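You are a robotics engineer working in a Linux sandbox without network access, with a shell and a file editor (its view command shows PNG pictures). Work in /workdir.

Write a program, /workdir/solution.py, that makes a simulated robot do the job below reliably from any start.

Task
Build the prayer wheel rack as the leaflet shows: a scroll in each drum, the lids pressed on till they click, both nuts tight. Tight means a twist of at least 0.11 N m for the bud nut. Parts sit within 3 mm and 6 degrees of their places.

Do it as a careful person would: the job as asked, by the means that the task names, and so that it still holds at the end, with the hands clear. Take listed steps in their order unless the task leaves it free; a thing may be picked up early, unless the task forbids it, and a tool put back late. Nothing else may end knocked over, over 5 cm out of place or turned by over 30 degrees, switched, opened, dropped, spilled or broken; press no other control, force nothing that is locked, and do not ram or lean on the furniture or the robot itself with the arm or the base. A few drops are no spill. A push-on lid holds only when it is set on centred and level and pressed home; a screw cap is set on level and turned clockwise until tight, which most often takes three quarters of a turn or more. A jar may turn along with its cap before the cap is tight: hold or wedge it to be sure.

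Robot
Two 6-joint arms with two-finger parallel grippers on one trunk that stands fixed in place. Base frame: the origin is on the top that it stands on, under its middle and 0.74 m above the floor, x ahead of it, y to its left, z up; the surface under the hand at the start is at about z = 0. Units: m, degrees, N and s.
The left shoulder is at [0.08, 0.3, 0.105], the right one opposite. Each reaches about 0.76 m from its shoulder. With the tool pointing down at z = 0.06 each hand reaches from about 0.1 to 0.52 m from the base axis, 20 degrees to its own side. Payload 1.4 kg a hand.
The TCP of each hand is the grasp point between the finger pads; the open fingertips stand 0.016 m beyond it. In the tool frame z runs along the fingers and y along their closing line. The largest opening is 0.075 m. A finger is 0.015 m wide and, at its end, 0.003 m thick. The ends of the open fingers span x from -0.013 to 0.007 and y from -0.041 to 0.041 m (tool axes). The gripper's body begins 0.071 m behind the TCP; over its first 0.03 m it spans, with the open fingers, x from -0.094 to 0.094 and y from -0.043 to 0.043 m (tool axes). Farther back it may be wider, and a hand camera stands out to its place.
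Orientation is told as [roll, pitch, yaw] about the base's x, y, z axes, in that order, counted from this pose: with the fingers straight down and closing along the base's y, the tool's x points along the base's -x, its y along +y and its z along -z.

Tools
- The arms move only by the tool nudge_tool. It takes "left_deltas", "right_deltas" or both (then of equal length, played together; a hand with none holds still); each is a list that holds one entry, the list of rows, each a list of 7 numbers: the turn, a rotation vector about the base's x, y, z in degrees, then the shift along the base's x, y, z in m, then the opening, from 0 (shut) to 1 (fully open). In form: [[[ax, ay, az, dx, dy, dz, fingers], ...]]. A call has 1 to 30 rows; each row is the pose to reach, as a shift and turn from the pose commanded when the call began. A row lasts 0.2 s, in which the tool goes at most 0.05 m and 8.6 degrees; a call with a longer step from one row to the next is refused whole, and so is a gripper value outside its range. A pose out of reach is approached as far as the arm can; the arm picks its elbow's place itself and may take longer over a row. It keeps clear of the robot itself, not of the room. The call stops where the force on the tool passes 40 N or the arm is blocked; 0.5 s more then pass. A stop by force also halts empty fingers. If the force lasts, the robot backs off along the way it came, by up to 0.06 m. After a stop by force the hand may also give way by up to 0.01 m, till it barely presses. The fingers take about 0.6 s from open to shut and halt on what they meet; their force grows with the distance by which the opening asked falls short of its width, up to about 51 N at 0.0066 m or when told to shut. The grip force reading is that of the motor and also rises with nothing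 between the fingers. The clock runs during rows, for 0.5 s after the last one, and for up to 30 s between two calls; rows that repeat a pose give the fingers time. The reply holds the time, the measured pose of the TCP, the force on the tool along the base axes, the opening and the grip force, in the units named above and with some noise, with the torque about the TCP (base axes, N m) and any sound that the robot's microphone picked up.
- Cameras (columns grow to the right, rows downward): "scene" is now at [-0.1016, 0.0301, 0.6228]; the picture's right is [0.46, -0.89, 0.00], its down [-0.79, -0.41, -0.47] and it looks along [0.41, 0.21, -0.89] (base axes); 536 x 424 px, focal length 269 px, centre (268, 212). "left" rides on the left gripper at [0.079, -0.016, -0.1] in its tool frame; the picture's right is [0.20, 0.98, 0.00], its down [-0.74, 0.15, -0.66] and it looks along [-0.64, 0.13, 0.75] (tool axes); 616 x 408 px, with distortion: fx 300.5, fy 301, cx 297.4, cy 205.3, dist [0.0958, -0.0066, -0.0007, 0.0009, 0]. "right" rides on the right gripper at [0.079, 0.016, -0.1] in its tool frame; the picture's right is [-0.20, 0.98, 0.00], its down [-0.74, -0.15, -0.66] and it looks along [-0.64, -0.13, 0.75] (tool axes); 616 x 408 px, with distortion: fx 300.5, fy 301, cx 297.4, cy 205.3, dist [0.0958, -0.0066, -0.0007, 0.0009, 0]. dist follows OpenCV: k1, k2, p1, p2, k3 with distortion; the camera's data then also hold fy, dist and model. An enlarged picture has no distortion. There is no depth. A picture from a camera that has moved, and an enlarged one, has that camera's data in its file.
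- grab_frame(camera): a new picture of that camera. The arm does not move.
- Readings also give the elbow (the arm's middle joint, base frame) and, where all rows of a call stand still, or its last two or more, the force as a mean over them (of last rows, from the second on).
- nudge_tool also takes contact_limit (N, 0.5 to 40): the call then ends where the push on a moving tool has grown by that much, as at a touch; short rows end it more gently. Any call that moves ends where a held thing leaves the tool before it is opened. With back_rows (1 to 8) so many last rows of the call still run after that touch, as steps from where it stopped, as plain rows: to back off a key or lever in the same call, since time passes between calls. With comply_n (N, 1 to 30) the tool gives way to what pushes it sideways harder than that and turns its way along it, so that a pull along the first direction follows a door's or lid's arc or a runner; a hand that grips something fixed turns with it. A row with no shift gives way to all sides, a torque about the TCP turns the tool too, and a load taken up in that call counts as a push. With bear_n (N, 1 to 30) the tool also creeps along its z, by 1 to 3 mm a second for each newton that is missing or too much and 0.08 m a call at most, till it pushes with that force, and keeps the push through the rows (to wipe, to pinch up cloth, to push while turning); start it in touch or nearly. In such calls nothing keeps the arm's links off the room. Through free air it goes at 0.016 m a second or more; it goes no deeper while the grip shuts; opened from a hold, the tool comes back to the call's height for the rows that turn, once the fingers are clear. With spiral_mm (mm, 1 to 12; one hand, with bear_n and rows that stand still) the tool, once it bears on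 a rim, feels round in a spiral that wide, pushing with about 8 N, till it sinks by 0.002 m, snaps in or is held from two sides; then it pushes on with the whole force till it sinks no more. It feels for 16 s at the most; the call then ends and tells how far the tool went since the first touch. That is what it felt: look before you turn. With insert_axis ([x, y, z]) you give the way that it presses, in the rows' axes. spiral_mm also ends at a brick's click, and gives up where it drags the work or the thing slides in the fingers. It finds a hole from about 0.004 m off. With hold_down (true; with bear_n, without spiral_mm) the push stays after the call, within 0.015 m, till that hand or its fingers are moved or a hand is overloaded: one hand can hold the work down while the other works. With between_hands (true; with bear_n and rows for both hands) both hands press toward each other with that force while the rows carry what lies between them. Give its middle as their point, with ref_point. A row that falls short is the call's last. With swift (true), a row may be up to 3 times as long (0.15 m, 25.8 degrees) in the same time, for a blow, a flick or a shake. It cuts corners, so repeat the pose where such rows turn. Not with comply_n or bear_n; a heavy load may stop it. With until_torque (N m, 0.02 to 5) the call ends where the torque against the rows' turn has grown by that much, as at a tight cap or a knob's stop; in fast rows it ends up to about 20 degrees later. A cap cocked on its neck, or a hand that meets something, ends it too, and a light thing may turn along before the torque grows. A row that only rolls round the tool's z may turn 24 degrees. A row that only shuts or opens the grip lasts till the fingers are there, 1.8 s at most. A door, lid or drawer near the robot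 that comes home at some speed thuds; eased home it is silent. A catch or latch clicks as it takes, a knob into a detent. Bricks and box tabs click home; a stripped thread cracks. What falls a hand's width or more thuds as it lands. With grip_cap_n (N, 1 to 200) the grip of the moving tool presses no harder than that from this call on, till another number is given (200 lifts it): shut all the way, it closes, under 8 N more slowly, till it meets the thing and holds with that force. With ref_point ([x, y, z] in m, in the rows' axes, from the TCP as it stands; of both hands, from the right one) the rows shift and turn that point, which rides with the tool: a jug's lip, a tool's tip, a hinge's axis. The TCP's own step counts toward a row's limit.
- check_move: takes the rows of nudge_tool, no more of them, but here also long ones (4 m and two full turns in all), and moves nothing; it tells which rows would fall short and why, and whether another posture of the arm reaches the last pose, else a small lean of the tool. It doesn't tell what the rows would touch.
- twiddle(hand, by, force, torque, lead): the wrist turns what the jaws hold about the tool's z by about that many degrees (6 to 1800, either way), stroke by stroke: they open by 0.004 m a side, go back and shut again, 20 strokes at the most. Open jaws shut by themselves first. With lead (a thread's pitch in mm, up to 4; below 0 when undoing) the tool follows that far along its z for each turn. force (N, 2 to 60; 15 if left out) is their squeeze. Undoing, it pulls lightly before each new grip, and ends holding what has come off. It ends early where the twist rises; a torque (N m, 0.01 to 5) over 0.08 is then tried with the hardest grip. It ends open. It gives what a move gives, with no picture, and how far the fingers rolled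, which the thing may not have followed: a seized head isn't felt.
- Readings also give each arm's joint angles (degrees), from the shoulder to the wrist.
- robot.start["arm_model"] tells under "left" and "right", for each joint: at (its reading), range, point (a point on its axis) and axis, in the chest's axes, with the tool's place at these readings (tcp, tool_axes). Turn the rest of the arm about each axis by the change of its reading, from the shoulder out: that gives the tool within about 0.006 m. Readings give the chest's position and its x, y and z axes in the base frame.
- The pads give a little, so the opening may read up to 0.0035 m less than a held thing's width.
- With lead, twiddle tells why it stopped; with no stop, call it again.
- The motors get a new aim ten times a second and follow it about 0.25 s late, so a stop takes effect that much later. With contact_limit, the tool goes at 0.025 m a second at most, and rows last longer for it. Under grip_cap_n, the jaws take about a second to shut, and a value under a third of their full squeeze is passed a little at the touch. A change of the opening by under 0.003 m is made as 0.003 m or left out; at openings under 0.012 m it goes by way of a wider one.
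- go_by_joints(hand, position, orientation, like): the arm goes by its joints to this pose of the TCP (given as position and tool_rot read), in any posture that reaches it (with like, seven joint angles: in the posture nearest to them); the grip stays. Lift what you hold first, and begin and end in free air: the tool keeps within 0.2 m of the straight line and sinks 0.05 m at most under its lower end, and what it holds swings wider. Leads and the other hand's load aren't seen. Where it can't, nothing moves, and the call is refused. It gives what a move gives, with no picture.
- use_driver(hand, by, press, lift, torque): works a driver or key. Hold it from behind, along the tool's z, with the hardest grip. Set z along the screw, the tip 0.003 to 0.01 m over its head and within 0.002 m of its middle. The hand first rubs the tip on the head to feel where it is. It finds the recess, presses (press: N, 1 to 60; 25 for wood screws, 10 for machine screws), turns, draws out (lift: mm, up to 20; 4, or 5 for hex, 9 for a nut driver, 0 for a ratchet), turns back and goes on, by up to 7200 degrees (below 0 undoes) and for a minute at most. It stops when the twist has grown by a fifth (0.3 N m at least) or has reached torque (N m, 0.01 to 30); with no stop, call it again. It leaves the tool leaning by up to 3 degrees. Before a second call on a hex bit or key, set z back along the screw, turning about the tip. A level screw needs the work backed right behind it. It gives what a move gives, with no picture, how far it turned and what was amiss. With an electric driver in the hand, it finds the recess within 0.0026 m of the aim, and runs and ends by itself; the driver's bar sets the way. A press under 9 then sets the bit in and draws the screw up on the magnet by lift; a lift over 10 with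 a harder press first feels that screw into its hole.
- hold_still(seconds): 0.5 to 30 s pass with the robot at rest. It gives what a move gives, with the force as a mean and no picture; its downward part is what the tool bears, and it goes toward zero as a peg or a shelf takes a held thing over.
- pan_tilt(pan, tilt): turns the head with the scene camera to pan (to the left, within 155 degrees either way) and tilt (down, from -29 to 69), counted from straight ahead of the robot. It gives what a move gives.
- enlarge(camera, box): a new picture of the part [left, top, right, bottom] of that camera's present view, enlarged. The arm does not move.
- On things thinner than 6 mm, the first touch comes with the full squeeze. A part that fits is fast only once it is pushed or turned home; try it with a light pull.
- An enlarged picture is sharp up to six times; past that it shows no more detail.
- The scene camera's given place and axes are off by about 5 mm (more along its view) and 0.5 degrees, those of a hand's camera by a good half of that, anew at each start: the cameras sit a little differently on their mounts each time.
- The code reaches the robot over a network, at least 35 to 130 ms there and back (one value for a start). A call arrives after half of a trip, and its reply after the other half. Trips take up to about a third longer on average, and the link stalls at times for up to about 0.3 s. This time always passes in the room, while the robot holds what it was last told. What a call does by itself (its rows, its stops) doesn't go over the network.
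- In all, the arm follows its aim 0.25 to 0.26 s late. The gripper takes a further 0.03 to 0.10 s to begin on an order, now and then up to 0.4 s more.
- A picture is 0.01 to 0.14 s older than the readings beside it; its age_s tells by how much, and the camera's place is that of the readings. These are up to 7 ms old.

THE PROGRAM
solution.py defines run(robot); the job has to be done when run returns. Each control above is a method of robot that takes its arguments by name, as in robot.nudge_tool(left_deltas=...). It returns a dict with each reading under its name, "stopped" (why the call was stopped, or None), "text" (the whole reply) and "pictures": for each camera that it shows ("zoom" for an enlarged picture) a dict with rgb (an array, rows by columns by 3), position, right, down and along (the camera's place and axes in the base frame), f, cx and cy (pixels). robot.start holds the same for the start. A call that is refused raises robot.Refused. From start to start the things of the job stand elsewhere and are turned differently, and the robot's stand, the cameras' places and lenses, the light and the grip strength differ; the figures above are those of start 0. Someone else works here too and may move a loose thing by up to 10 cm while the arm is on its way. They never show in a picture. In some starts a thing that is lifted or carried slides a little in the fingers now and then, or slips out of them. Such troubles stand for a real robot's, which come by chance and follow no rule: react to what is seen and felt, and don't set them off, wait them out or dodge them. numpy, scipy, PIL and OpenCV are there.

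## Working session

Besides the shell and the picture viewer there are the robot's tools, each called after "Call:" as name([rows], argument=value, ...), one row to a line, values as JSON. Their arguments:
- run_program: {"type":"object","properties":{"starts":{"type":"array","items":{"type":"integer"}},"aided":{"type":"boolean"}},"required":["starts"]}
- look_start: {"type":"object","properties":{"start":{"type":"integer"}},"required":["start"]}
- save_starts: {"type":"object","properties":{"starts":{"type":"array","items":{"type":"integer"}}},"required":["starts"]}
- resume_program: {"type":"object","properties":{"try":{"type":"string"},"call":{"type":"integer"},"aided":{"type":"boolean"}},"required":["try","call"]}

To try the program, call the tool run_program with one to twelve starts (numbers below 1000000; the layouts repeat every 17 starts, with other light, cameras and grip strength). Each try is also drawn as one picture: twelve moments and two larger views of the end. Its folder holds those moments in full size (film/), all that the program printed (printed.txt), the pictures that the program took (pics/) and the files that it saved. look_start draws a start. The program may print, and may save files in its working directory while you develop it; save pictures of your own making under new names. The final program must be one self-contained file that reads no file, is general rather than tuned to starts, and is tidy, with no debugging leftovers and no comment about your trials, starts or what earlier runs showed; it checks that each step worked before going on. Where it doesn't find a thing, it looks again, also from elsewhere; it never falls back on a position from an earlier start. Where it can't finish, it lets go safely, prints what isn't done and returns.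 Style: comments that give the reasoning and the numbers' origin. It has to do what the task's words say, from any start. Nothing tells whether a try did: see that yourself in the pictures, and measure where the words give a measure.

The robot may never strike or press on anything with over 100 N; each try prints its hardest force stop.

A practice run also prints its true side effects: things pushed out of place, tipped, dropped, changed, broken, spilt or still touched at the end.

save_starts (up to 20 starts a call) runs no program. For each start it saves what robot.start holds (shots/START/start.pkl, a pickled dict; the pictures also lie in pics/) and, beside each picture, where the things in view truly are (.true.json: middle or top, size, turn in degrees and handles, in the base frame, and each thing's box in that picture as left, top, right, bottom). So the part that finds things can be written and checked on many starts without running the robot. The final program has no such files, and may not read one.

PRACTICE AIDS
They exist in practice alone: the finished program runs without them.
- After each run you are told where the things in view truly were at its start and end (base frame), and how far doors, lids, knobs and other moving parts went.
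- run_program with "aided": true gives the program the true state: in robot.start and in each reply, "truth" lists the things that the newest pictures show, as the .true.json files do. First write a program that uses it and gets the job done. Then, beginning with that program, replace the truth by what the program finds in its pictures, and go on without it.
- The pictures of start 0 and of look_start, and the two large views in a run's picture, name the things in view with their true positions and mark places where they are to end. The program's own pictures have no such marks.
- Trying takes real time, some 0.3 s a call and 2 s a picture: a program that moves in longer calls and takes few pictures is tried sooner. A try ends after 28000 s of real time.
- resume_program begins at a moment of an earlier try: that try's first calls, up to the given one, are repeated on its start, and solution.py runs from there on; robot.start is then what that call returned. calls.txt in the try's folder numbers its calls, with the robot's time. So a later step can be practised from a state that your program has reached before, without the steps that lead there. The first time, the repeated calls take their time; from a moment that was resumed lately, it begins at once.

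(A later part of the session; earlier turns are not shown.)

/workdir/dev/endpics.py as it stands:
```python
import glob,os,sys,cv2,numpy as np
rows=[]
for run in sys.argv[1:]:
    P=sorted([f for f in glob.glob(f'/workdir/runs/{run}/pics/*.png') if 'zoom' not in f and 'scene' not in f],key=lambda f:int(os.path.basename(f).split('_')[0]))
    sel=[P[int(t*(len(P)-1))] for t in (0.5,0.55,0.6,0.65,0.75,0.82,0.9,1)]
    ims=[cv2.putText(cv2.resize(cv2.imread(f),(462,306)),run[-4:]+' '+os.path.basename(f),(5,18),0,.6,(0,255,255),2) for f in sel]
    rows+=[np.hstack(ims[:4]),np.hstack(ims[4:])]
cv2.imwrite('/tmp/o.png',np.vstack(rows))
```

View /workdir/runs/054_start4096/film.png

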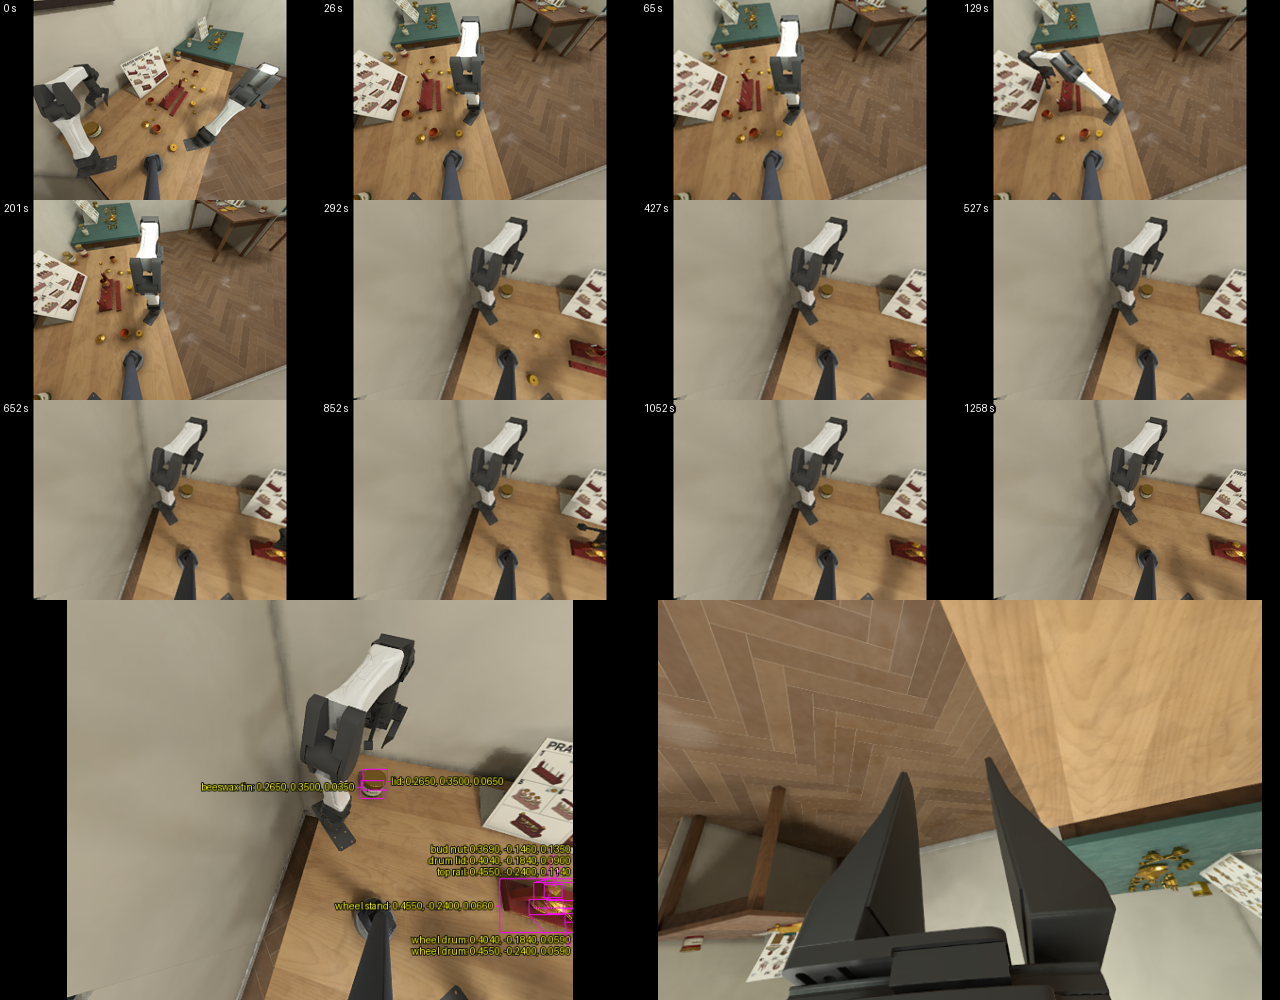

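View /tmp/o.png

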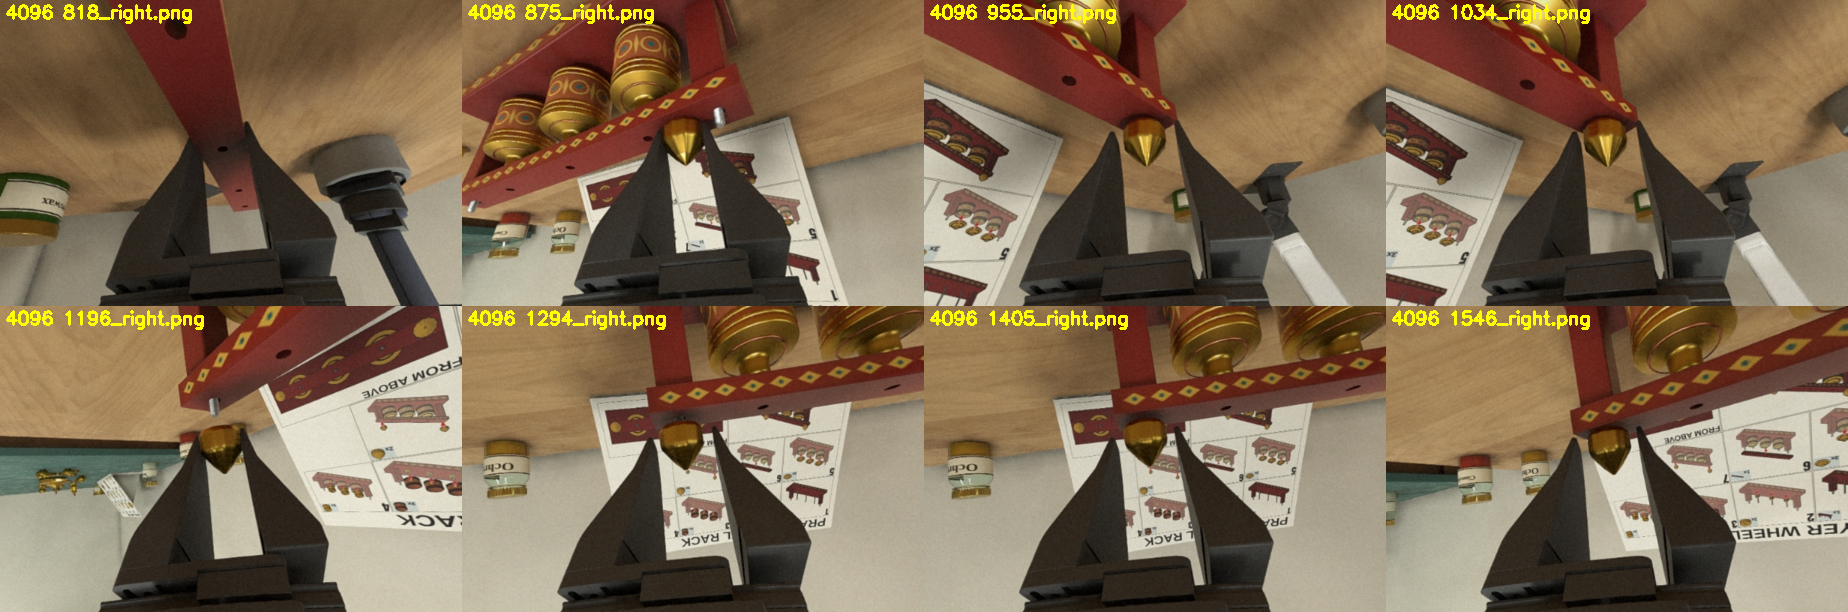

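Call:
run_program(starts=[4082,4083,4085,4086,4087,4089])

```text
start 4082: the program ran to its end; ended at 1185 s after 1317 calls; force stops 0; side effects: none; picture: runs/055_start4082/film.png
truly, at the start (base frame, m): wheel stand middle [0.29, -0.23, 0.066], turned -90.0 degrees; bearing bush middle [0.08, -0.088, 0.005], turned 145.0 degrees; wheel drum middle [0.129, -0.163, 0.024], turned 11.0 degrees; paper scroll middle [0.398, -0.124, 0.019], turned 126.0 degrees; bearing bush middle [0.374, 0.187, 0.005], turned -33.0 degrees; wheel drum middle [0.242, -0.011, 0.024], turned 130.0 degrees; paper scroll middle [0.334, -0.604, 0.019], turned 180.0 degrees; bearing bush middle [0.412, -0.23, 0.005], turned 46.0 degrees; wheel drum middle [0.349, -0.507, 0.024], turned -57.0 degrees; paper scroll middle [0.317, -0.43, 0.019], turned -20.0 degrees; top rail middle [0.202, -0.236, 0.008], turned -85.0 degrees; drum lid middle [0.184, 0.106, 0.013], turned 73.0 degrees; drum lid middle [0.037, -0.56, 0.013], turned -60.0 degrees; drum lid middle [0.163, -0.574, 0.013], turned -35.0 degrees; bud nut middle [0.315, 0.106, 0.014], turned 118.0 degrees; leaflet middle [0.575, -0.248, 0.133], turned -98.0 degrees
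truly, at the end (base frame, m): wheel stand middle [0.29, -0.23, 0.066], turned -90.0 degrees; wheel drum middle [0.29, -0.306, 0.059], turned 53.0 degrees; bearing bush middle [0.289, -0.306, 0.031], turned -110.0 degrees; wheel drum middle [0.289, -0.23, 0.059], turned 76.0 degrees; wheel drum middle [0.289, -0.153, 0.059], turned 4.0 degrees; top rail middle [0.29, -0.229, 0.114], turned -90.0 degrees; drum lid middle [0.289, -0.23, 0.09], turned 54.0 degrees; drum lid middle [0.289, -0.153, 0.09], turned 27.0 degrees; bud nut middle [0.29, -0.102, 0.135], turned -170.0 degrees; lid middle [0.585, 0.31, 0.065], turned -90.0 degrees; beeswax tin middle [0.585, 0.31, 0.035], turned -90.0 degrees
lid: the lid isn't where the move was planned
nut: tight at 0.21 N m
nut: tight at 0.25 N m
The rack is built.

start 4083: the program ran to its end; ended at 1169 s after 1349 calls; force stops 0; side effects: none; picture: runs/055_start4083/film.png
truly, at the start (base frame, m): wheel stand middle [0.297, -0.235, 0.066], turned -90.0 degrees; bearing bush middle [0.376, -0.192, 0.005], turned 137.0 degrees; wheel drum middle [0.355, -0.027, 0.024], turned -137.0 degrees; paper scroll middle [0.342, 0.115, 0.019], turned -10.0 degrees; bearing bush middle [0.435, -0.002, 0.005], turned -71.0 degrees; wheel drum middle [0.469, -0.187, 0.024], turned 49.0 degrees; paper scroll middle [0.096, -0.165, 0.019], turned 37.0 degrees; bearing bush middle [0.171, -0.484, 0.005], turned -59.0 degrees; wheel drum middle [0.101, -0.489, 0.024], turned -111.0 degrees; paper scroll middle [0.409, -0.489, 0.019], turned 164.0 degrees; top rail middle [0.207, -0.225, 0.008], turned -95.0 degrees; drum lid middle [0.171, 0.084, 0.013], turned 148.0 degrees; drum lid middle [0.357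, -0.587, 0.013], turned -15.0 degrees; drum lid middle [0.252, -0.664, 0.013], turned -65.0 degrees; bud nut middle [0.057, -0.061, 0.014], turned 114.0 degrees; bud nut middle [0.15, -0.672, 0.014], turned 157.0 degrees
truly, at the end (base frame, m): wheel stand middle [0.297, -0.235, 0.066], turned -90.0 degrees; wheel drum middle [0.298, -0.235, 0.059], turned -155.0 degrees; wheel drum middle [0.298, -0.311, 0.059], turned 23.0 degrees; paper scroll middle [0.298, -0.159, 0.057], turned 91.0 degrees; wheel drum middle [0.298, -0.159, 0.059], turned 64.0 degrees; paper scroll middle [0.299, -0.235, 0.057], turned -167.0 degrees; top rail middle [0.298, -0.236, 0.114], turned -90.0 degrees; drum lid middle [0.298, -0.311, 0.09], turned 67.0 degrees; drum lid middle [0.298, -0.235, 0.09], turned 51.0 degrees; drum lid middle [0.298, -0.159, 0.09], turned 25.0 degrees; bud nut middle [0.298, -0.363, 0.135], turned -46.0 degrees; bud nut middle [0.297, -0.107, 0.135], turned -98.0 degrees; lid middle [0.585, 0.31, 0.065], turned -90.0 degrees; beeswax tin middle [0.585, 0.31, 0.035], turned -90.0 degrees
drum: the right arm stopped: stopped in row 6 (right hand): the held thing left the tool; the commanded pose is now the measured one
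nut: tight at 0.25 N m
nut: tight at 0.20 N m
The rack is built.

start 4085: the program ran to its end; ended at 1309 s after 1597 calls; force stops 0; side effects: none; picture: runs/055_start4085/film.png
truly, at the start (base frame, m): wheel stand middle [0.296, 0.26, 0.066], turned -87.0 degrees; bearing bush middle [0.088, 0.557, 0.005], turned -52.0 degrees; wheel drum middle [0.385, 0.46, 0.024], turned 3.0 degrees; paper scroll middle [0.208, 0.711, 0.019], turned -178.0 degrees; bearing bush middle [0.272, 0.57, 0.005], turned 166.0 degrees; wheel drum middle [0.249, 0.497, 0.024], turned 40.0 degrees; paper scroll middle [0.205, -0.241, 0.019], turned 119.0 degrees; bearing bush middle [0.147, 0.295, 0.005], turned 165.0 degrees; wheel drum middle [0.258, -0.152, 0.024], turned -146.0 degrees; paper scroll middle [0.17, -0.13, 0.019], turned -152.0 degrees; top rail middle [0.197, 0.27, 0.008], turned -90.0 degrees; drum lid middle [0.27, 0.631, 0.013], turned -91.0 degrees; drum lid middle [0.13, 0.101, 0.013], turned -14.0 degrees; drum lid middle [0.315, 0.045, 0.013], turned -118.0 degrees; bud nut middle [0.453, 0.036, 0.014], turned -56.0 degrees; lid middle [0.545, -0.33, 0.104], turned -90.0 degrees
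truly, at the end (base frame, m): wheel stand middle [0.295, 0.26, 0.066], turned -87.0 degrees; wheel drum middle [0.3, 0.184, 0.059], turned -126.0 degrees; top rail middle [0.295, 0.26, 0.114], turned -87.0 degrees; drum lid middle [0.291, 0.336, 0.09], turned -130.0 degrees; drum lid middle [0.3, 0.184, 0.09], turned -5.0 degrees; bud nut middle [0.288, 0.388, 0.135], turned -114.0 degrees; bud nut middle [0.303, 0.132, 0.135], turned -12.0 degrees; lid middle [0.545, -0.33, 0.104], turned -90.0 degrees; cinnabar jar middle [0.545, -0.33, 0.054], turned -90.0 degrees
bush: the left arm stopped: stopped in row 6 (left hand): the held thing left the tool; the commanded pose is now the measured one
bush: the left arm stopped: stopped in row 6 (left hand): the held thing left the tool; the commanded pose is now the measured one
scroll: the scroll isn't where the move was planned
nut: the right hand doesn't come to rest at the stand
nut: tight at 0.19 N m
nut: tight at 0.25 N m
The rack is built.

start 4086: the program ran to its end; ended at 1213 s after 1310 calls; force stops 0; side effects: none; picture: runs/055_start4086/film.png
truly, at the start (base frame, m): wheel stand middle [0.286, 0.299, 0.066], turned 88.0 degrees; bearing bush middle [0.409, 0.413, 0.005], turned -101.0 degrees; wheel drum middle [0.136, 0.473, 0.024], turned -77.0 degrees; paper scroll middle [0.332, 0.558, 0.019], turned 88.0 degrees; bearing bush middle [0.386, 0.272, 0.005], turned -137.0 degrees; wheel drum middle [0.152, 0.616, 0.024], turned -127.0 degrees; paper scroll middle [0.098, -0.084, 0.019], turned 154.0 degrees; bearing bush middle [0.218, -0.292, 0.005], turned 11.0 degrees; wheel drum middle [0.134, 0.2, 0.024], turned -73.0 degrees; paper scroll middle [0.527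, -0.006, 0.019], turned 176.0 degrees; top rail middle [0.204, 0.269, 0.008], turned -91.0 degrees; drum lid middle [0.402, 0.347, 0.013], turned -139.0 degrees; drum lid middle [0.269, -0.084, 0.013], turned -16.0 degrees; drum lid middle [0.102, 0.016, 0.013], turned 156.0 degrees; bud nut middle [0.222, 0.677, 0.014], turned -19.0 degrees; bud nut middle [0.222, 0.041, 0.014], turned -24.0 degrees
truly, at the end (base frame, m): wheel stand middle [0.286, 0.299, 0.066], turned 88.0 degrees; wheel drum middle [0.286, 0.299, 0.059], turned -169.0 degrees; wheel drum middle [0.289, 0.375, 0.059], turned -148.0 degrees; wheel drum middle [0.283, 0.223, 0.059], turned 27.0 degrees; top rail middle [0.286, 0.298, 0.114], turned 88.0 degrees; drum lid middle [0.289, 0.375, 0.09], turned -35.0 degrees; drum lid middle [0.283, 0.223, 0.09], turned 36.0 degrees; drum lid middle [0.286, 0.299, 0.09], turned -91.0 degrees; bud nut middle [0.29, 0.427, 0.135], turned -71.0 degrees; bud nut middle [0.282, 0.171, 0.135], turned 7.0 degrees; leaflet middle [0.554, 0.378, 0.133], turned -90.0 degrees
lid: the lid isn't where the move was planned
nut: tight at 0.25 N m
nut: tight at 0.31 N m
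The rack is built.

start 4087: the program ran to its end; ended at 1088 s after 1272 calls; force stops 0; side effects: none; picture: runs/055_start4087/film.png
truly, at the start (base frame, m): wheel stand middle [0.29, 0.07, 0.066], turned -90.0 degrees; bearing bush middle [0.411, 0.181, 0.005], turned 57.0 degrees; wheel drum middle [0.225, 0.287, 0.024], turned -46.0 degrees; paper scroll middle [0.355, 0.516, 0.019], turned -108.0 degrees; wheel drum middle [0.394, 0.416, 0.024], turned -16.0 degrees; paper scroll middle [0.096, -0.003, 0.019], turned -134.0 degrees; bearing bush middle [0.078, 0.11, 0.005], turned 67.0 degrees; wheel drum middle [0.293, -0.256, 0.024], turned -133.0 degrees; paper scroll middle [0.389, -0.018, 0.019], turned -66.0 degrees; top rail middle [0.198, -0.033, 0.008], turned -86.0 degrees; drum lid middle [0.034, -0.114, 0.013], turned -3.0 degrees; drum lid middle [0.364, -0.136, 0.013], turned 174.0 degrees; bud nut middle [0.2, 0.166, 0.014], turned -111.0 degrees; bud nut middle [0.409, -0.277, 0.014], turned 114.0 degrees; lid middle [0.635, -0.43, 0.104], turned -90.0 degrees; lid middle [0.545, -0.53, 0.104], turned -90.0 degrees
truly, at the end (base frame, m): wheel stand middle [0.29, 0.07, 0.066], turned -90.0 degrees; wheel drum middle [0.29, 0.071, 0.059], turned -136.0 degrees; wheel drum middle [0.291, 0.146, 0.059], turned -88.0 degrees; wheel drum middle [0.29, -0.006, 0.059], turned -66.0 degrees; top rail middle [0.291, 0.07, 0.114], turned -90.0 degrees; drum lid middle [0.291, 0.146, 0.09], turned 58.0 degrees; drum lid middle [0.29, -0.006, 0.09], turned -25.0 degrees; drum lid middle [0.29, 0.071, 0.09], turned -156.0 degrees; bud nut middle [0.291, 0.198, 0.135], turned -59.0 degrees; bud nut middle [0.29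, -0.058, 0.135], turned 145.0 degrees; lid middle [0.545, -0.53, 0.104], turned -90.0 degrees; cinnabar jar middle [0.545, -0.53, 0.054], turned -90.0 degrees
nut: tight at 0.24 N m
nut: tight at 0.29 N m
The rack is built.

start 4089: the program ran to its end; ended at 1169 s after 1341 calls; force stops 0; side effects: none; picture: runs/055_start4089/film.png
truly, at the start (base frame, m): wheel stand middle [0.324, 0.155, 0.066], turned -163.0 degrees; bearing bush middle [0.259, 0.327, 0.005], turned 81.0 degrees; bearing bush middle [-0.002, 0.458, 0.005], turned -173.0 degrees; wheel drum middle [0.452, 0.339, 0.024], turned -170.0 degrees; paper scroll middle [0.363, -0.201, 0.019], turned -70.0 degrees; bearing bush middle [0.206, -0.298, 0.005], turned -87.0 degrees; wheel drum middle [0.119, -0.141, 0.024], turned -134.0 degrees; top rail middle [0.12, 0.077, 0.008], turned 92.0 degrees; drum lid middle [0.157, 0.305, 0.013], turned 135.0 degrees; drum lid middle [0.297, -0.039, 0.013], turned -62.0 degrees; drum lid middle [0.392, -0.366, 0.013], turned -1.0 degrees; bud nut middle [0.295, 0.422, 0.014], turned -104.0 degrees; bud nut middle [0.264, -0.186, 0.014], turned 67.0 degrees; lid middle [0.635, -0.43, 0.104], turned -90.0 degrees; lid middle [0.545, -0.53, 0.104], turned -90.0 degrees; ochre jar middle [0.635, -0.43, 0.054], turned -90.0 degrees
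truly, at the end (base frame, m): wheel stand middle [0.324, 0.156, 0.066], turned -163.0 degrees; wheel drum middle [0.251, 0.135, 0.059], turned -70.0 degrees; wheel drum middle [0.397, 0.178, 0.059], turned -161.0 degrees; wheel drum middle [0.324, 0.156, 0.059], turned -54.0 degrees; top rail middle [0.323, 0.157, 0.114], turned -163.0 degrees; drum lid middle [0.324, 0.156, 0.09], turned 173.0 degrees; drum lid middle [0.397, 0.178, 0.09], turned -34.0 degrees; drum lid middle [0.251, 0.135, 0.09], turned 75.0 degrees; bud nut middle [0.201, 0.119, 0.135], turned 167.0 degrees; bud nut middle [0.447, 0.193, 0.135], turned 121.0 degrees; lid middle [0.545, -0.53, 0.104], turned -90.0 degrees; cinnabar jar middle [0.545, -0.53, 0.054], turned -90.0 degrees; lid middle [0.585, 0.61, 0.065], turned -90.0 degrees
nut: tight at 0.35 N m
nut: tight at 0.23 N m
The rack is built.
```

```bash
cd /workdir; python dev/endpics.py 055_start4082 055_start4085 2>&1 | tail -3
```

```text
(no output)
```

View /tmp/o.png

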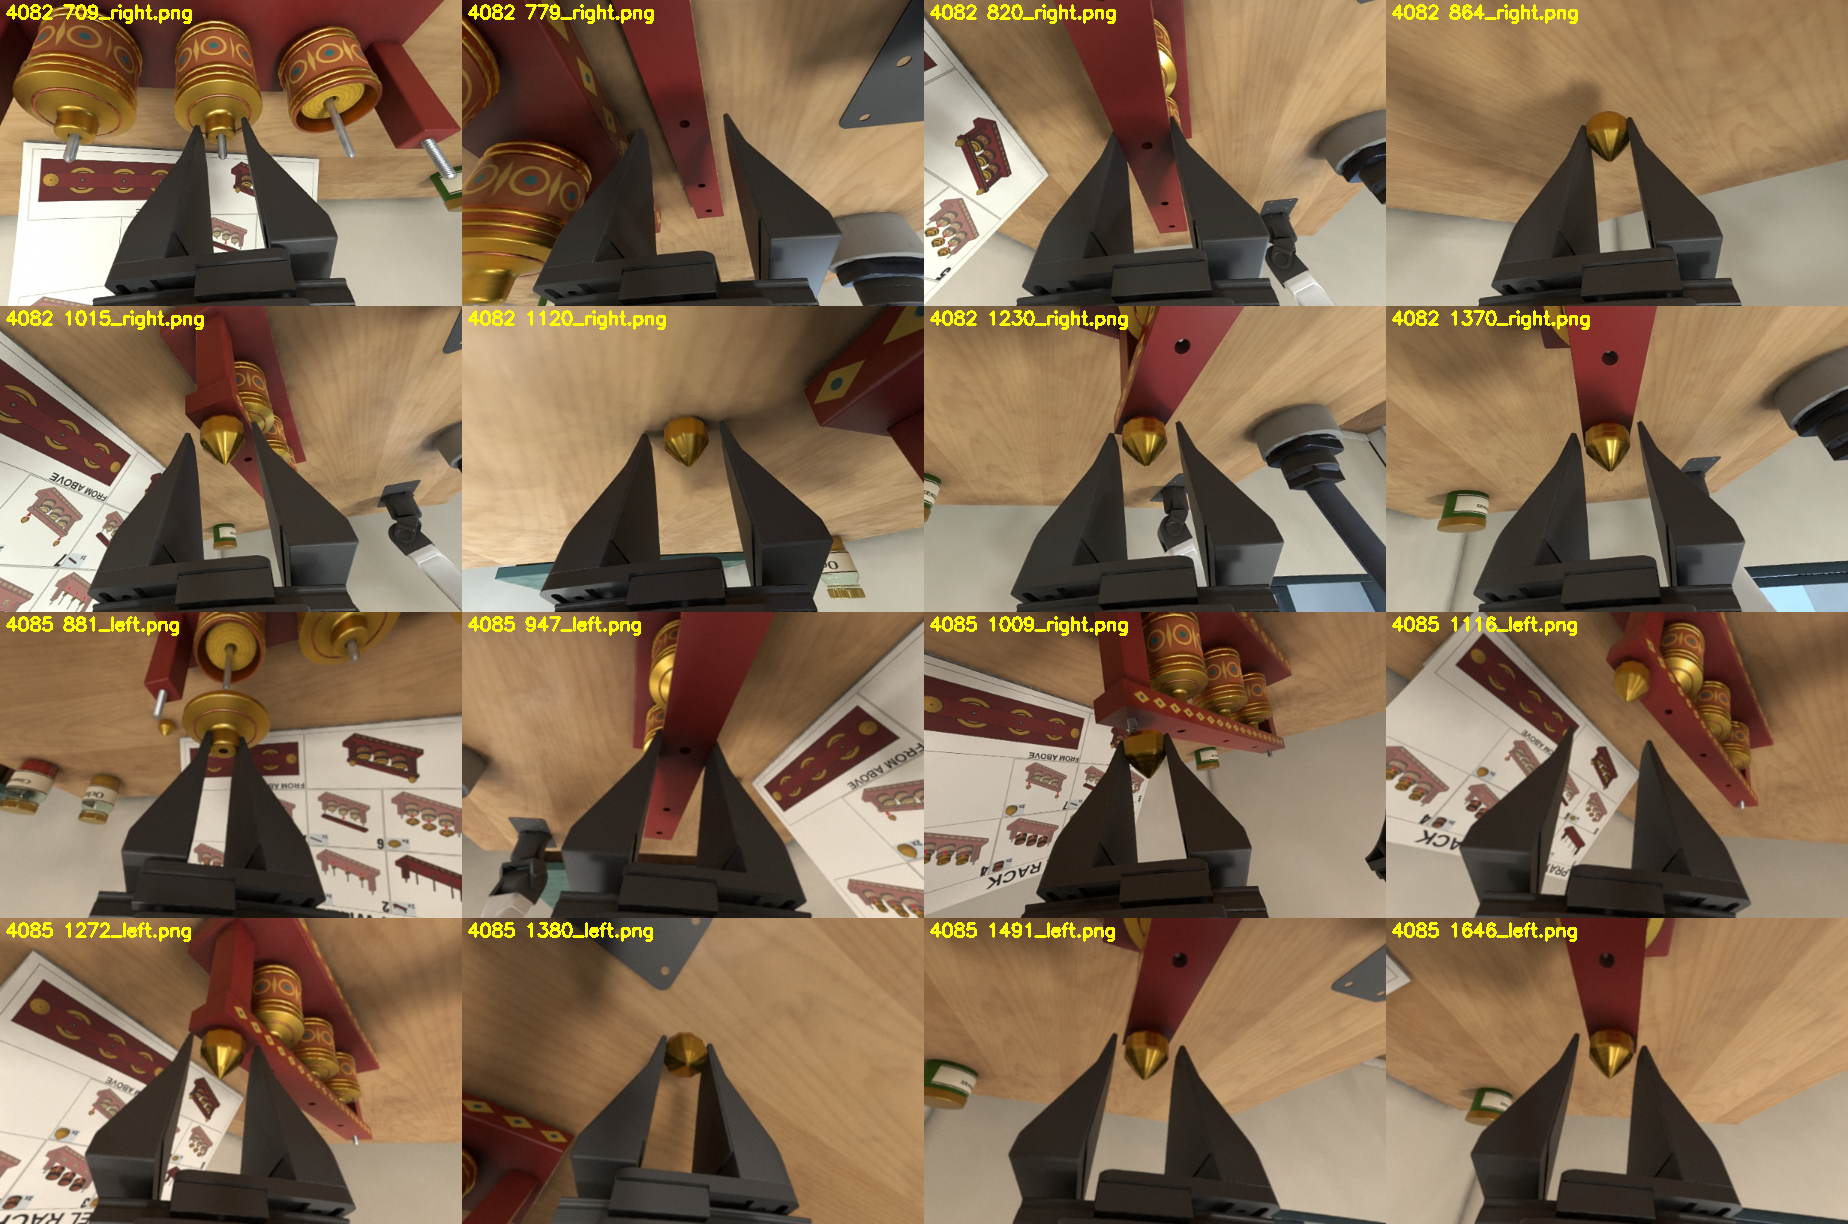

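```bash
cd /workdir; head -3 runs/055_start4082/calls.txt | cut -c1-300; for r in runs/054_* runs/055_*; do echo -n "$r: "; grep -ci "click\|snap" $r/calls.txt; done; ls runs/055_start4082/pics | grep png | awk -F_ '$1>1020 && $1<1120' | tr '\n' ' '
```

```text
1 0.2 s grab_frame
2 0.5 s check_move
3 2.5 s nudge_tool
runs/054_start4080: 0
runs/054_start4081: 0
runs/054_start4084: 0
runs/054_start4088: 0
runs/054_start4093: 0
runs/054_start4096: 0
runs/055_start4082: 0
runs/055_start4083: 0
runs/055_start4085: 0
runs/055_start4086: 0
runs/055_start4087: 0
runs/055_start4089: 0
1028_right.png 1029_right.png 1030_zoom.png 1042_right.png 1043_right.png 1044_zoom.png 1055_right.png 1056_right.png 1057_zoom.png 1068_right.png 1069_right.png 1070_zoom.png 1082_right.png 1083_right.png 1084_zoom.png 1095_right.png 1096_right.png 1097_zoom.png 1106_right.png 1112_right.png 1113_zoom.png 1116_right.png 1117_zoom.png 
```

```bash
cd /workdir; cat src/g_skills.py | grep -v '#DEV' | sed -n 150,447p
```

```text
        rests, costs = tilts, table_costs(rig, arm, part.kind, shift(z=2 * MM) @ poses @ grasped)
    if not np.isfinite(costs).any():
        raise Setback(f"the {part.name} can't be set down as it is held")
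    i, j = np.unravel_index(costs.argmin(), costs.shape)

    def goal(height):
        return shift(z=height) @ poses[i, j] @ inv(part.local())

    arm.aim = goal(0)
    travel(rig, arm, arm.posture(lifted(arm, goal(0), 0.06)))
    check_grip(arm, part.kind)
    view = rig.picture(arm)
    examine(rig, view, part, *IN_HAND)  # if it isn't made out, the table will show where it is
    rig.observe_landmarks(view)
    arm.line(goal(0.012))
    arm.line(goal(-3 * MM), 0.005, learn=0)
    off = (part.pose() - poses[i, j])[:3, 3]
    if off[2] > 8 * MM:
        raise Setback(f"the {part.name} doesn't get down to the table")
    spot = shift(*off[:2]) @ flats[i, 0] @ turn(2, 180 * (tilts[j] < 0))
    part.doubtful = bool(part.tilt)
    let_go(arm, None, spot, on_table(8, 5) if part.tilt else on_table(2, 1), rests[j])
    rise(arm, 0.06)
    if not part.doubtful:
        look(rig, arm, part)


def rake(rig, part):
    """Draw a part that is out of reach nearer with the loose rail, and lay the rail back."""
    rail = rig.loose("rail")[0]
    give = np.array([[raking(rig, arm, part, hold)[0] for hold in grasps(rail.kind)[0]] for arm in rig.arms])
    _, arm, moved, *how, spot = choose(rig, [rail], [give])
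    home = moved.pose()
    take(rig, arm, moved, *how)
    if spot is not None:
        return set_down(rig, arm, [spot])
    hold = inv(rail.local())
    cost, poses = raking(rig, arm, part, hold)
    if not np.isfinite(cost):
        raise Setback(f"the {part.name} can't be raked in with the rail as it is held")
    above, behind, end = poses @ hold
    stroke = (end - behind)[:3, 3]
    arm.aim, pull = behind, shift(*stroke - 0.04 * unit(stroke))  # the first 4 cm only take up gap and give
    travel(rig, arm, arm.posture(above))
    check_grip(arm, rail.kind)
    # The camera can't see the rail's lower end. The stretched arm is soft, at under 0.1 N a mm, so
    # aiming 5 mm into the table only makes sure that the end brushes it.
    arm.line(shift(z=-5 * MM) @ behind, 0.008, learn=0)
    arm.line(shift(z=-5 * MM) @ end, 0.006, learn=0)
    part.put(None, pull @ settled(part.anchor), on_table(10), part.tilt)
    part.doubtful = True
    arm.line(pull @ above, learn=0)
    set_down(rig, arm, [home] + free_spots(rig, rail))
    inspect(rig, part)


def gauge(rig, arm, place, facing):
    """Stand the held nut on the rail for a moment. That tells its distance from the camera, which
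    pictures alone give only to some 3 mm: too little to tell the stud's top from its thread."""
    nut = arm.load

    def spot():  # midway between the stud and the next hole
        return seat_of(rig, nut.kind, 0.8 * place) @ facing

    arm.line(shift(z=0.008) @ spot() @ inv(nut.local()))
    look(rig, arm, rig.stand)
    arm.line(shift(z=-0.005) @ spot() @ inv(nut.local()), 0.004, learn=0)
    look(rig, arm, rig.stand)
    if abs(gap(spot(), nut.pose())[5]) > 4.5 * MM:
        raise Setback("the nut didn't come to stand on the rail")
    rig.belief.impose(lambda: inv(spot()) @ nut.pose(), np.r_[rig.stand.slots(), nut.slots()], np.eye(4),
                      spread((1, 1, 90), (100, 100, 0.2)))
    rise(arm, 0.018)


def peek(rig, arm, over):
    """Look at the stand from beside this pose, in which the rail would hide it. From 6 cm off, on
    the side on which the camera sits, the whole width of its base shows."""
    Q = arm.posture(lifted(arm, np.array([over @ shift(y=y * SIDE[arm.hand]) for y in (0.06, -0.06)]), 0.016))
    Q = Q[room_in_joints(Q) > 2]
    for posture in Q[room(rig, arm, Q, arm.width, burden(arm)) > 0.01][:1]:
        travel(rig, arm, posture)
        check_grip(arm, arm.load.kind)
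        look(rig, arm, rig.stand)


def leaning(part):
    """The turn by which the rail leans sideways; the round parts are always held level."""
    return turn(0, np.degrees(part.pose()[2, 1]) * (part.name == "rail"))


def over_studs(rig, rail):
    """How far the rail's underside is above the studs' tops, at each of its two outer holes."""
    return np.array([(rail.pose() @ shift(x * MM) - rig.stand.pose())[2, 3] for x in STUDS]) - STUD_TOP * MM


def grope(rig, arm):
    """Feel for the studs with the rail bearing lightly on them; tells if both holes have caught.
    The holes have only 1 mm of play, so the rail circles till one end drops, and then swings about
    that end. Friction takes up about half of each move, and a fast one would skip over the holes."""
    rail, t = arm.load, np.linspace(0, 1, 29)[1:]
    level = (shift(*rail.pose()[:2, 3], rig.stand.pose()[2, 3] + (STUD_TOP - 8) * MM)
             @ turn(2, heading(rail.pose()[:3, 0])) @ leaning(rail))
    for tries_left in range(3, -1, -1):
        check_grip(arm, rail.kind)
        rig.belief.loosen(rail.slot, spread((0.3, 3, 0.1), (1, 0.1, 1)))  # it pivots in the pads when one end bears
        look(rig, arm)
        ends = over_studs(rig, rail)
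        if ends.max() < -3.5 * MM or not tries_left:
            return ends.max() < -3.5 * MM
        if np.ptp(ends) > 4 * MM:
            hole = shift(STUDS[ends.argmin()] * MM)
            swings = turn(2, np.interp(t, (0, 0.25, 0.75, 1), (0, 2.3, -2.3, 0)))
            poses = shift(*((rail.pose() - level) @ hole)[:2, 3]) @ level @ hole @ swings @ inv(hole)
        else:
            spiral = np.interp(t, (0, 0.1, 0.9, 1), (0, 2.5, 5.5, 0)) * MM * np.exp(4j * np.pi * t)
            poses = np.array([shift(point.real, point.imag) @ level for point in spiral])
        arm.follow(arm.posture(poses @ inv(rail.local())), learn=0)


def thread(rig, arm, place, facing):
    """Bring the load's hole over the tip of its spindle or stud, and a little way down on it."""
    part, kind = arm.load, arm.load.kind
    tip = kind.tip - kind.seat

    def goal(height, offset=np.eye(4)):
        return shift(z=height) @ seat_of(rig, kind, place) @ facing @ offset @ inv(part.local())

    arm.aim = goal(0)
    if kind.name == "rail":
        peek(rig, arm, goal(tip + 0.008))
    travel(rig, arm, arm.posture(lifted(arm, goal(tip + 0.008), 0.016)))
    check_grip(arm, kind)
    look(rig, arm, rig.stand)
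    if kind.name == "nut":
        gauge(rig, arm, place, facing)
    push, enough = (6 * MM, NUT_ENTERS / 2 * MM) if kind.name == "nut" else (9 * MM, 3.5 * MM)
    # A hole catches a spindle's point within some 2 mm; the studs are blunter, and the rail gropes farther.
    # The camera looks along the part's x and is least sure of it, so a miss is first corrected that way.
    catch = {"rail": 2.5, "nut": 1.5}.get(kind.name, 2) * MM
    for x, y in ((0, 0), (1, 0), (-1, 0), (0, 1), (0, -1), (2, 0), (-2, 0)):
        offset = shift(x * catch, y * catch)
        arm.settle(goal(tip + 0.005, offset))
        align(rig, arm, rig.stand, lambda: goal(tip + 0.005, offset), part.local()[:3, 3],
              (1.5, 1.5, 0.4) if kind.name == "rail" else (1.5, 1.5, 10), (0.9, 0.9, 3), slack=0.4)
        arm.line(goal(tip - push, offset), 0.004, learn=0)
        check_grip(arm, kind)
        level = kind.name != "rail" or grope(rig, arm)
        rig.belief.loosen(rig.stand.slot, on_table(0.5, 0.2))
        look(rig, arm, rig.stand)
        error = gap(seat_of(rig, kind, place) @ shift(z=tip) @ facing, part.pose())
        if level and norm(error[3:5]) < 6 * MM and error[5] < -enough:  # too near to have gone down beside the tip
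            part.place = place
            return
        arm.line(goal(tip + 0.008, offset), learn=0)
        look(rig, arm, rig.stand)
    raise Setback(f"the {kind.name} didn't go onto the tip")


def press_home(rig, arm):
    """Press the lid down, harder and harder, till it clicks."""
    rest, knob = arm.command, apply(arm.load.local(), 0.02 * UP)
    for force in PRESSES:
        if not rig.clicked:
            arm.send([rest + arm.bearing(arm.q, knob, force)] * 3)
    arm.send([rest] * 2)


def leave(rig, arm):
    """Let go of a part on its spindle or stud, and see that it lies where it should."""
    part, kind = arm.load, arm.load.kind
    facing = turn(2, heading((inv(rig.stand.pose()) @ part.pose())[:3, 0]))
    let_go(arm, rig.stand, shift(part.place * MM, 0, kind.rest) @ facing, spread((0.5, 0.5, 0.1), (0.4, 0.4, 1)))
    rig.belief.loosen(rig.stand.slot, on_table(0.7, 0.3))
    view = rig.picture(arm)
    rig.observe(view, rig.stand)
    seen = examine(rig, view, part, 0.0, spread((2, 2, 0.1), (1, 1, 10)))
    if kind.name == "rail" and not seen:  # one hole may have been taken for another
        rig.lose(part)
        raise Setback("the rail isn't seen on its seat")
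    # The drum's rim, 8 mm above the scroll's top, can pass for it.
    if part.local()[2, 3] - kind.rest > (12 if kind.name == "scroll" else 3) * MM:
        raise Setback(f"the {kind.name} sticks above its seat")
    if kind.name == "lid" and not rig.clicked:
        raise Setback("the lid didn't click")
    if kind.name != "nut":
        rig.finish(part)


def seat(rig, arm, drop=0.0):
    """Lower a threaded part to that far above its seat, and leave it. The spindle guides it now,
    and knows better than the camera where it belongs, so the hand just goes straight down."""
    part, kind = arm.load, arm.load.kind
    upright = part.pose() @ inv(leaning(part)) @ inv(part.local())
    arm.line(shift(z=drop + kind.rest - kind.seat - height_left(rig, part)) @ upright, 0.01, learn=0)
    if kind.name == "lid":
        press_home(rig, arm)
    leave(rig, arm)
    rise(arm, max(kind.tip - kind.seat - drop, kind.height) - kind.low + 0.025)


def put_on(rig, arm, places):
    """Put the load on the handiest of these places of the stand."""
    part, kind = arm.load, arm.load.kind
    poses = np.array([seat_of(rig, kind, place) @ seatings(kind) for place in places]) @ inv(part.local())
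    costs, drops = seat_costs(rig, arm, kind, poses)
    if not np.isfinite(costs.min()):
        raise Setback(f"the {kind.name} can't be put on as it is held")
    i, j = np.unravel_index(costs.argmin(), costs.shape)
    thread(rig, arm, places[i], seatings(kind)[j])
    seat(rig, arm, drops[i, j])


def reseat(rig, part):
    """Take a part anew where it was left on its spindle, and push it the rest of the way."""
    arm, hold, facing = choose_hold(rig, part)
    if part.name == "rail":  # with an end on a stud's top it rocks
        rig.belief.loosen(part.slot, PERCHED)
    grip(rig, arm, part, hold, facing)
    if part.name == "rail" and not grope(rig, arm):
        part.place = None
        raise Setback("the rail has to be lifted off and put on anew")
    seat(rig, arm)


def tighten(rig, nut):
    """Screw a nut down stroke by stroke, turning the tilted hand about the stud, till it is tight."""
    arm, hold, arc = choose_stroke(rig, nut)
    kind = nut.kind

    def goal(height=0.0, yaw=arc[0]):
        return shift(z=height) @ nut.pose() @ turn(2, yaw) @ hold

    def twist(yaws, height=-2 * MM, **options):
        """Turn through these facings, pressing down lightly, and read the torque about the stud."""
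        arm.follow(arm.posture(goal(height, np.array(yaws))), learn=0, **options)
        value = (arm.torque + np.cross((arm.pose() - nut.pose())[:3, 3], arm.force))[2]
        return value

    def turn_back(yaws):
        """The open fingers go back higher up, where their tips can't catch the sides of the rail."""
        heights = np.minimum(np.arange(len(yaws)) / 2, 1) * HOP
        arm.follow(arm.posture(np.array([goal(*row) for row in zip(heights, yaws)][::-1])), learn=0)

    reach_for(rig, arm, nut, goal)
    free = [twist([yaw], HOP) for yaw in arc[1:5]][1:]  # what the joints' friction alone reads
    turn_back(arc[:5])
    for _ in range(int(TURNS * 360 / (arc[0] - arc[-1]))):
        align(rig, arm, rig.stand, goal, kind.pad, 3, (2.2, 2.2, 2.5))
        examine(rig, rig.picture(arm), nut, spread(0.1, (0.05, 0.05, 0.5)))
        # Each stroke begins as a short test with a firm grip, under which the fingers slip only
        # at 0.3 N m or more. If the nut is free, the rest is turned with a grip that slips at a
        # quarter of that, so that the loose stand isn't dragged round when the nut meets the rail.
        arm.set_fingers(0, 35)
        check_grip(arm, kind)
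        idle, yaw = np.median(free), arc[2]
        extra = [twist(arc[1:3]) - idle]
        due = nut.turns > 6.5  # then it goes on even if nothing is felt yet, for a stretched arm winds up a long way
        while (due or extra[-1] > TIGHT / 2.5) and sorted([0] + extra)[-2] < TIGHT and len(extra) < 7:
            yaw -= 3
            extra.append(twist([yaw]) - idle)
        tight = sorted([0] + extra)[-2] >= TIGHT  # twice, for one reading may be a stray one
        if not tight:
            free += [idle + extra[-1]] * bool(extra[-1] < TIGHT / 2.5)
            twist(np.r_[yaw, arc[arc < yaw]], grip_cap_n=8)
            nut.turns += (arc[0] - arc[-1]) / 360
        arm.set_fingers(kind.width + 0.012)
        if tight:
            break
        turn_back(arc)
    else:
        raise Setback("the nut doesn't get tight")
    look(rig, arm, rig.stand)
    # It began 6 mm, or six turns, above the rail. Its height is seen only to some 3 mm, so either counts.
    if height_left(rig, nut) > 3.5 * MM and nut.turns < 5:
        raise Setback("the nut sticks above the rail")
    print(f"nut: tight at {sorted(extra)[-2]:.2f} N m")
    rig.finish(nut)
    rise(arm, 0.05)
```

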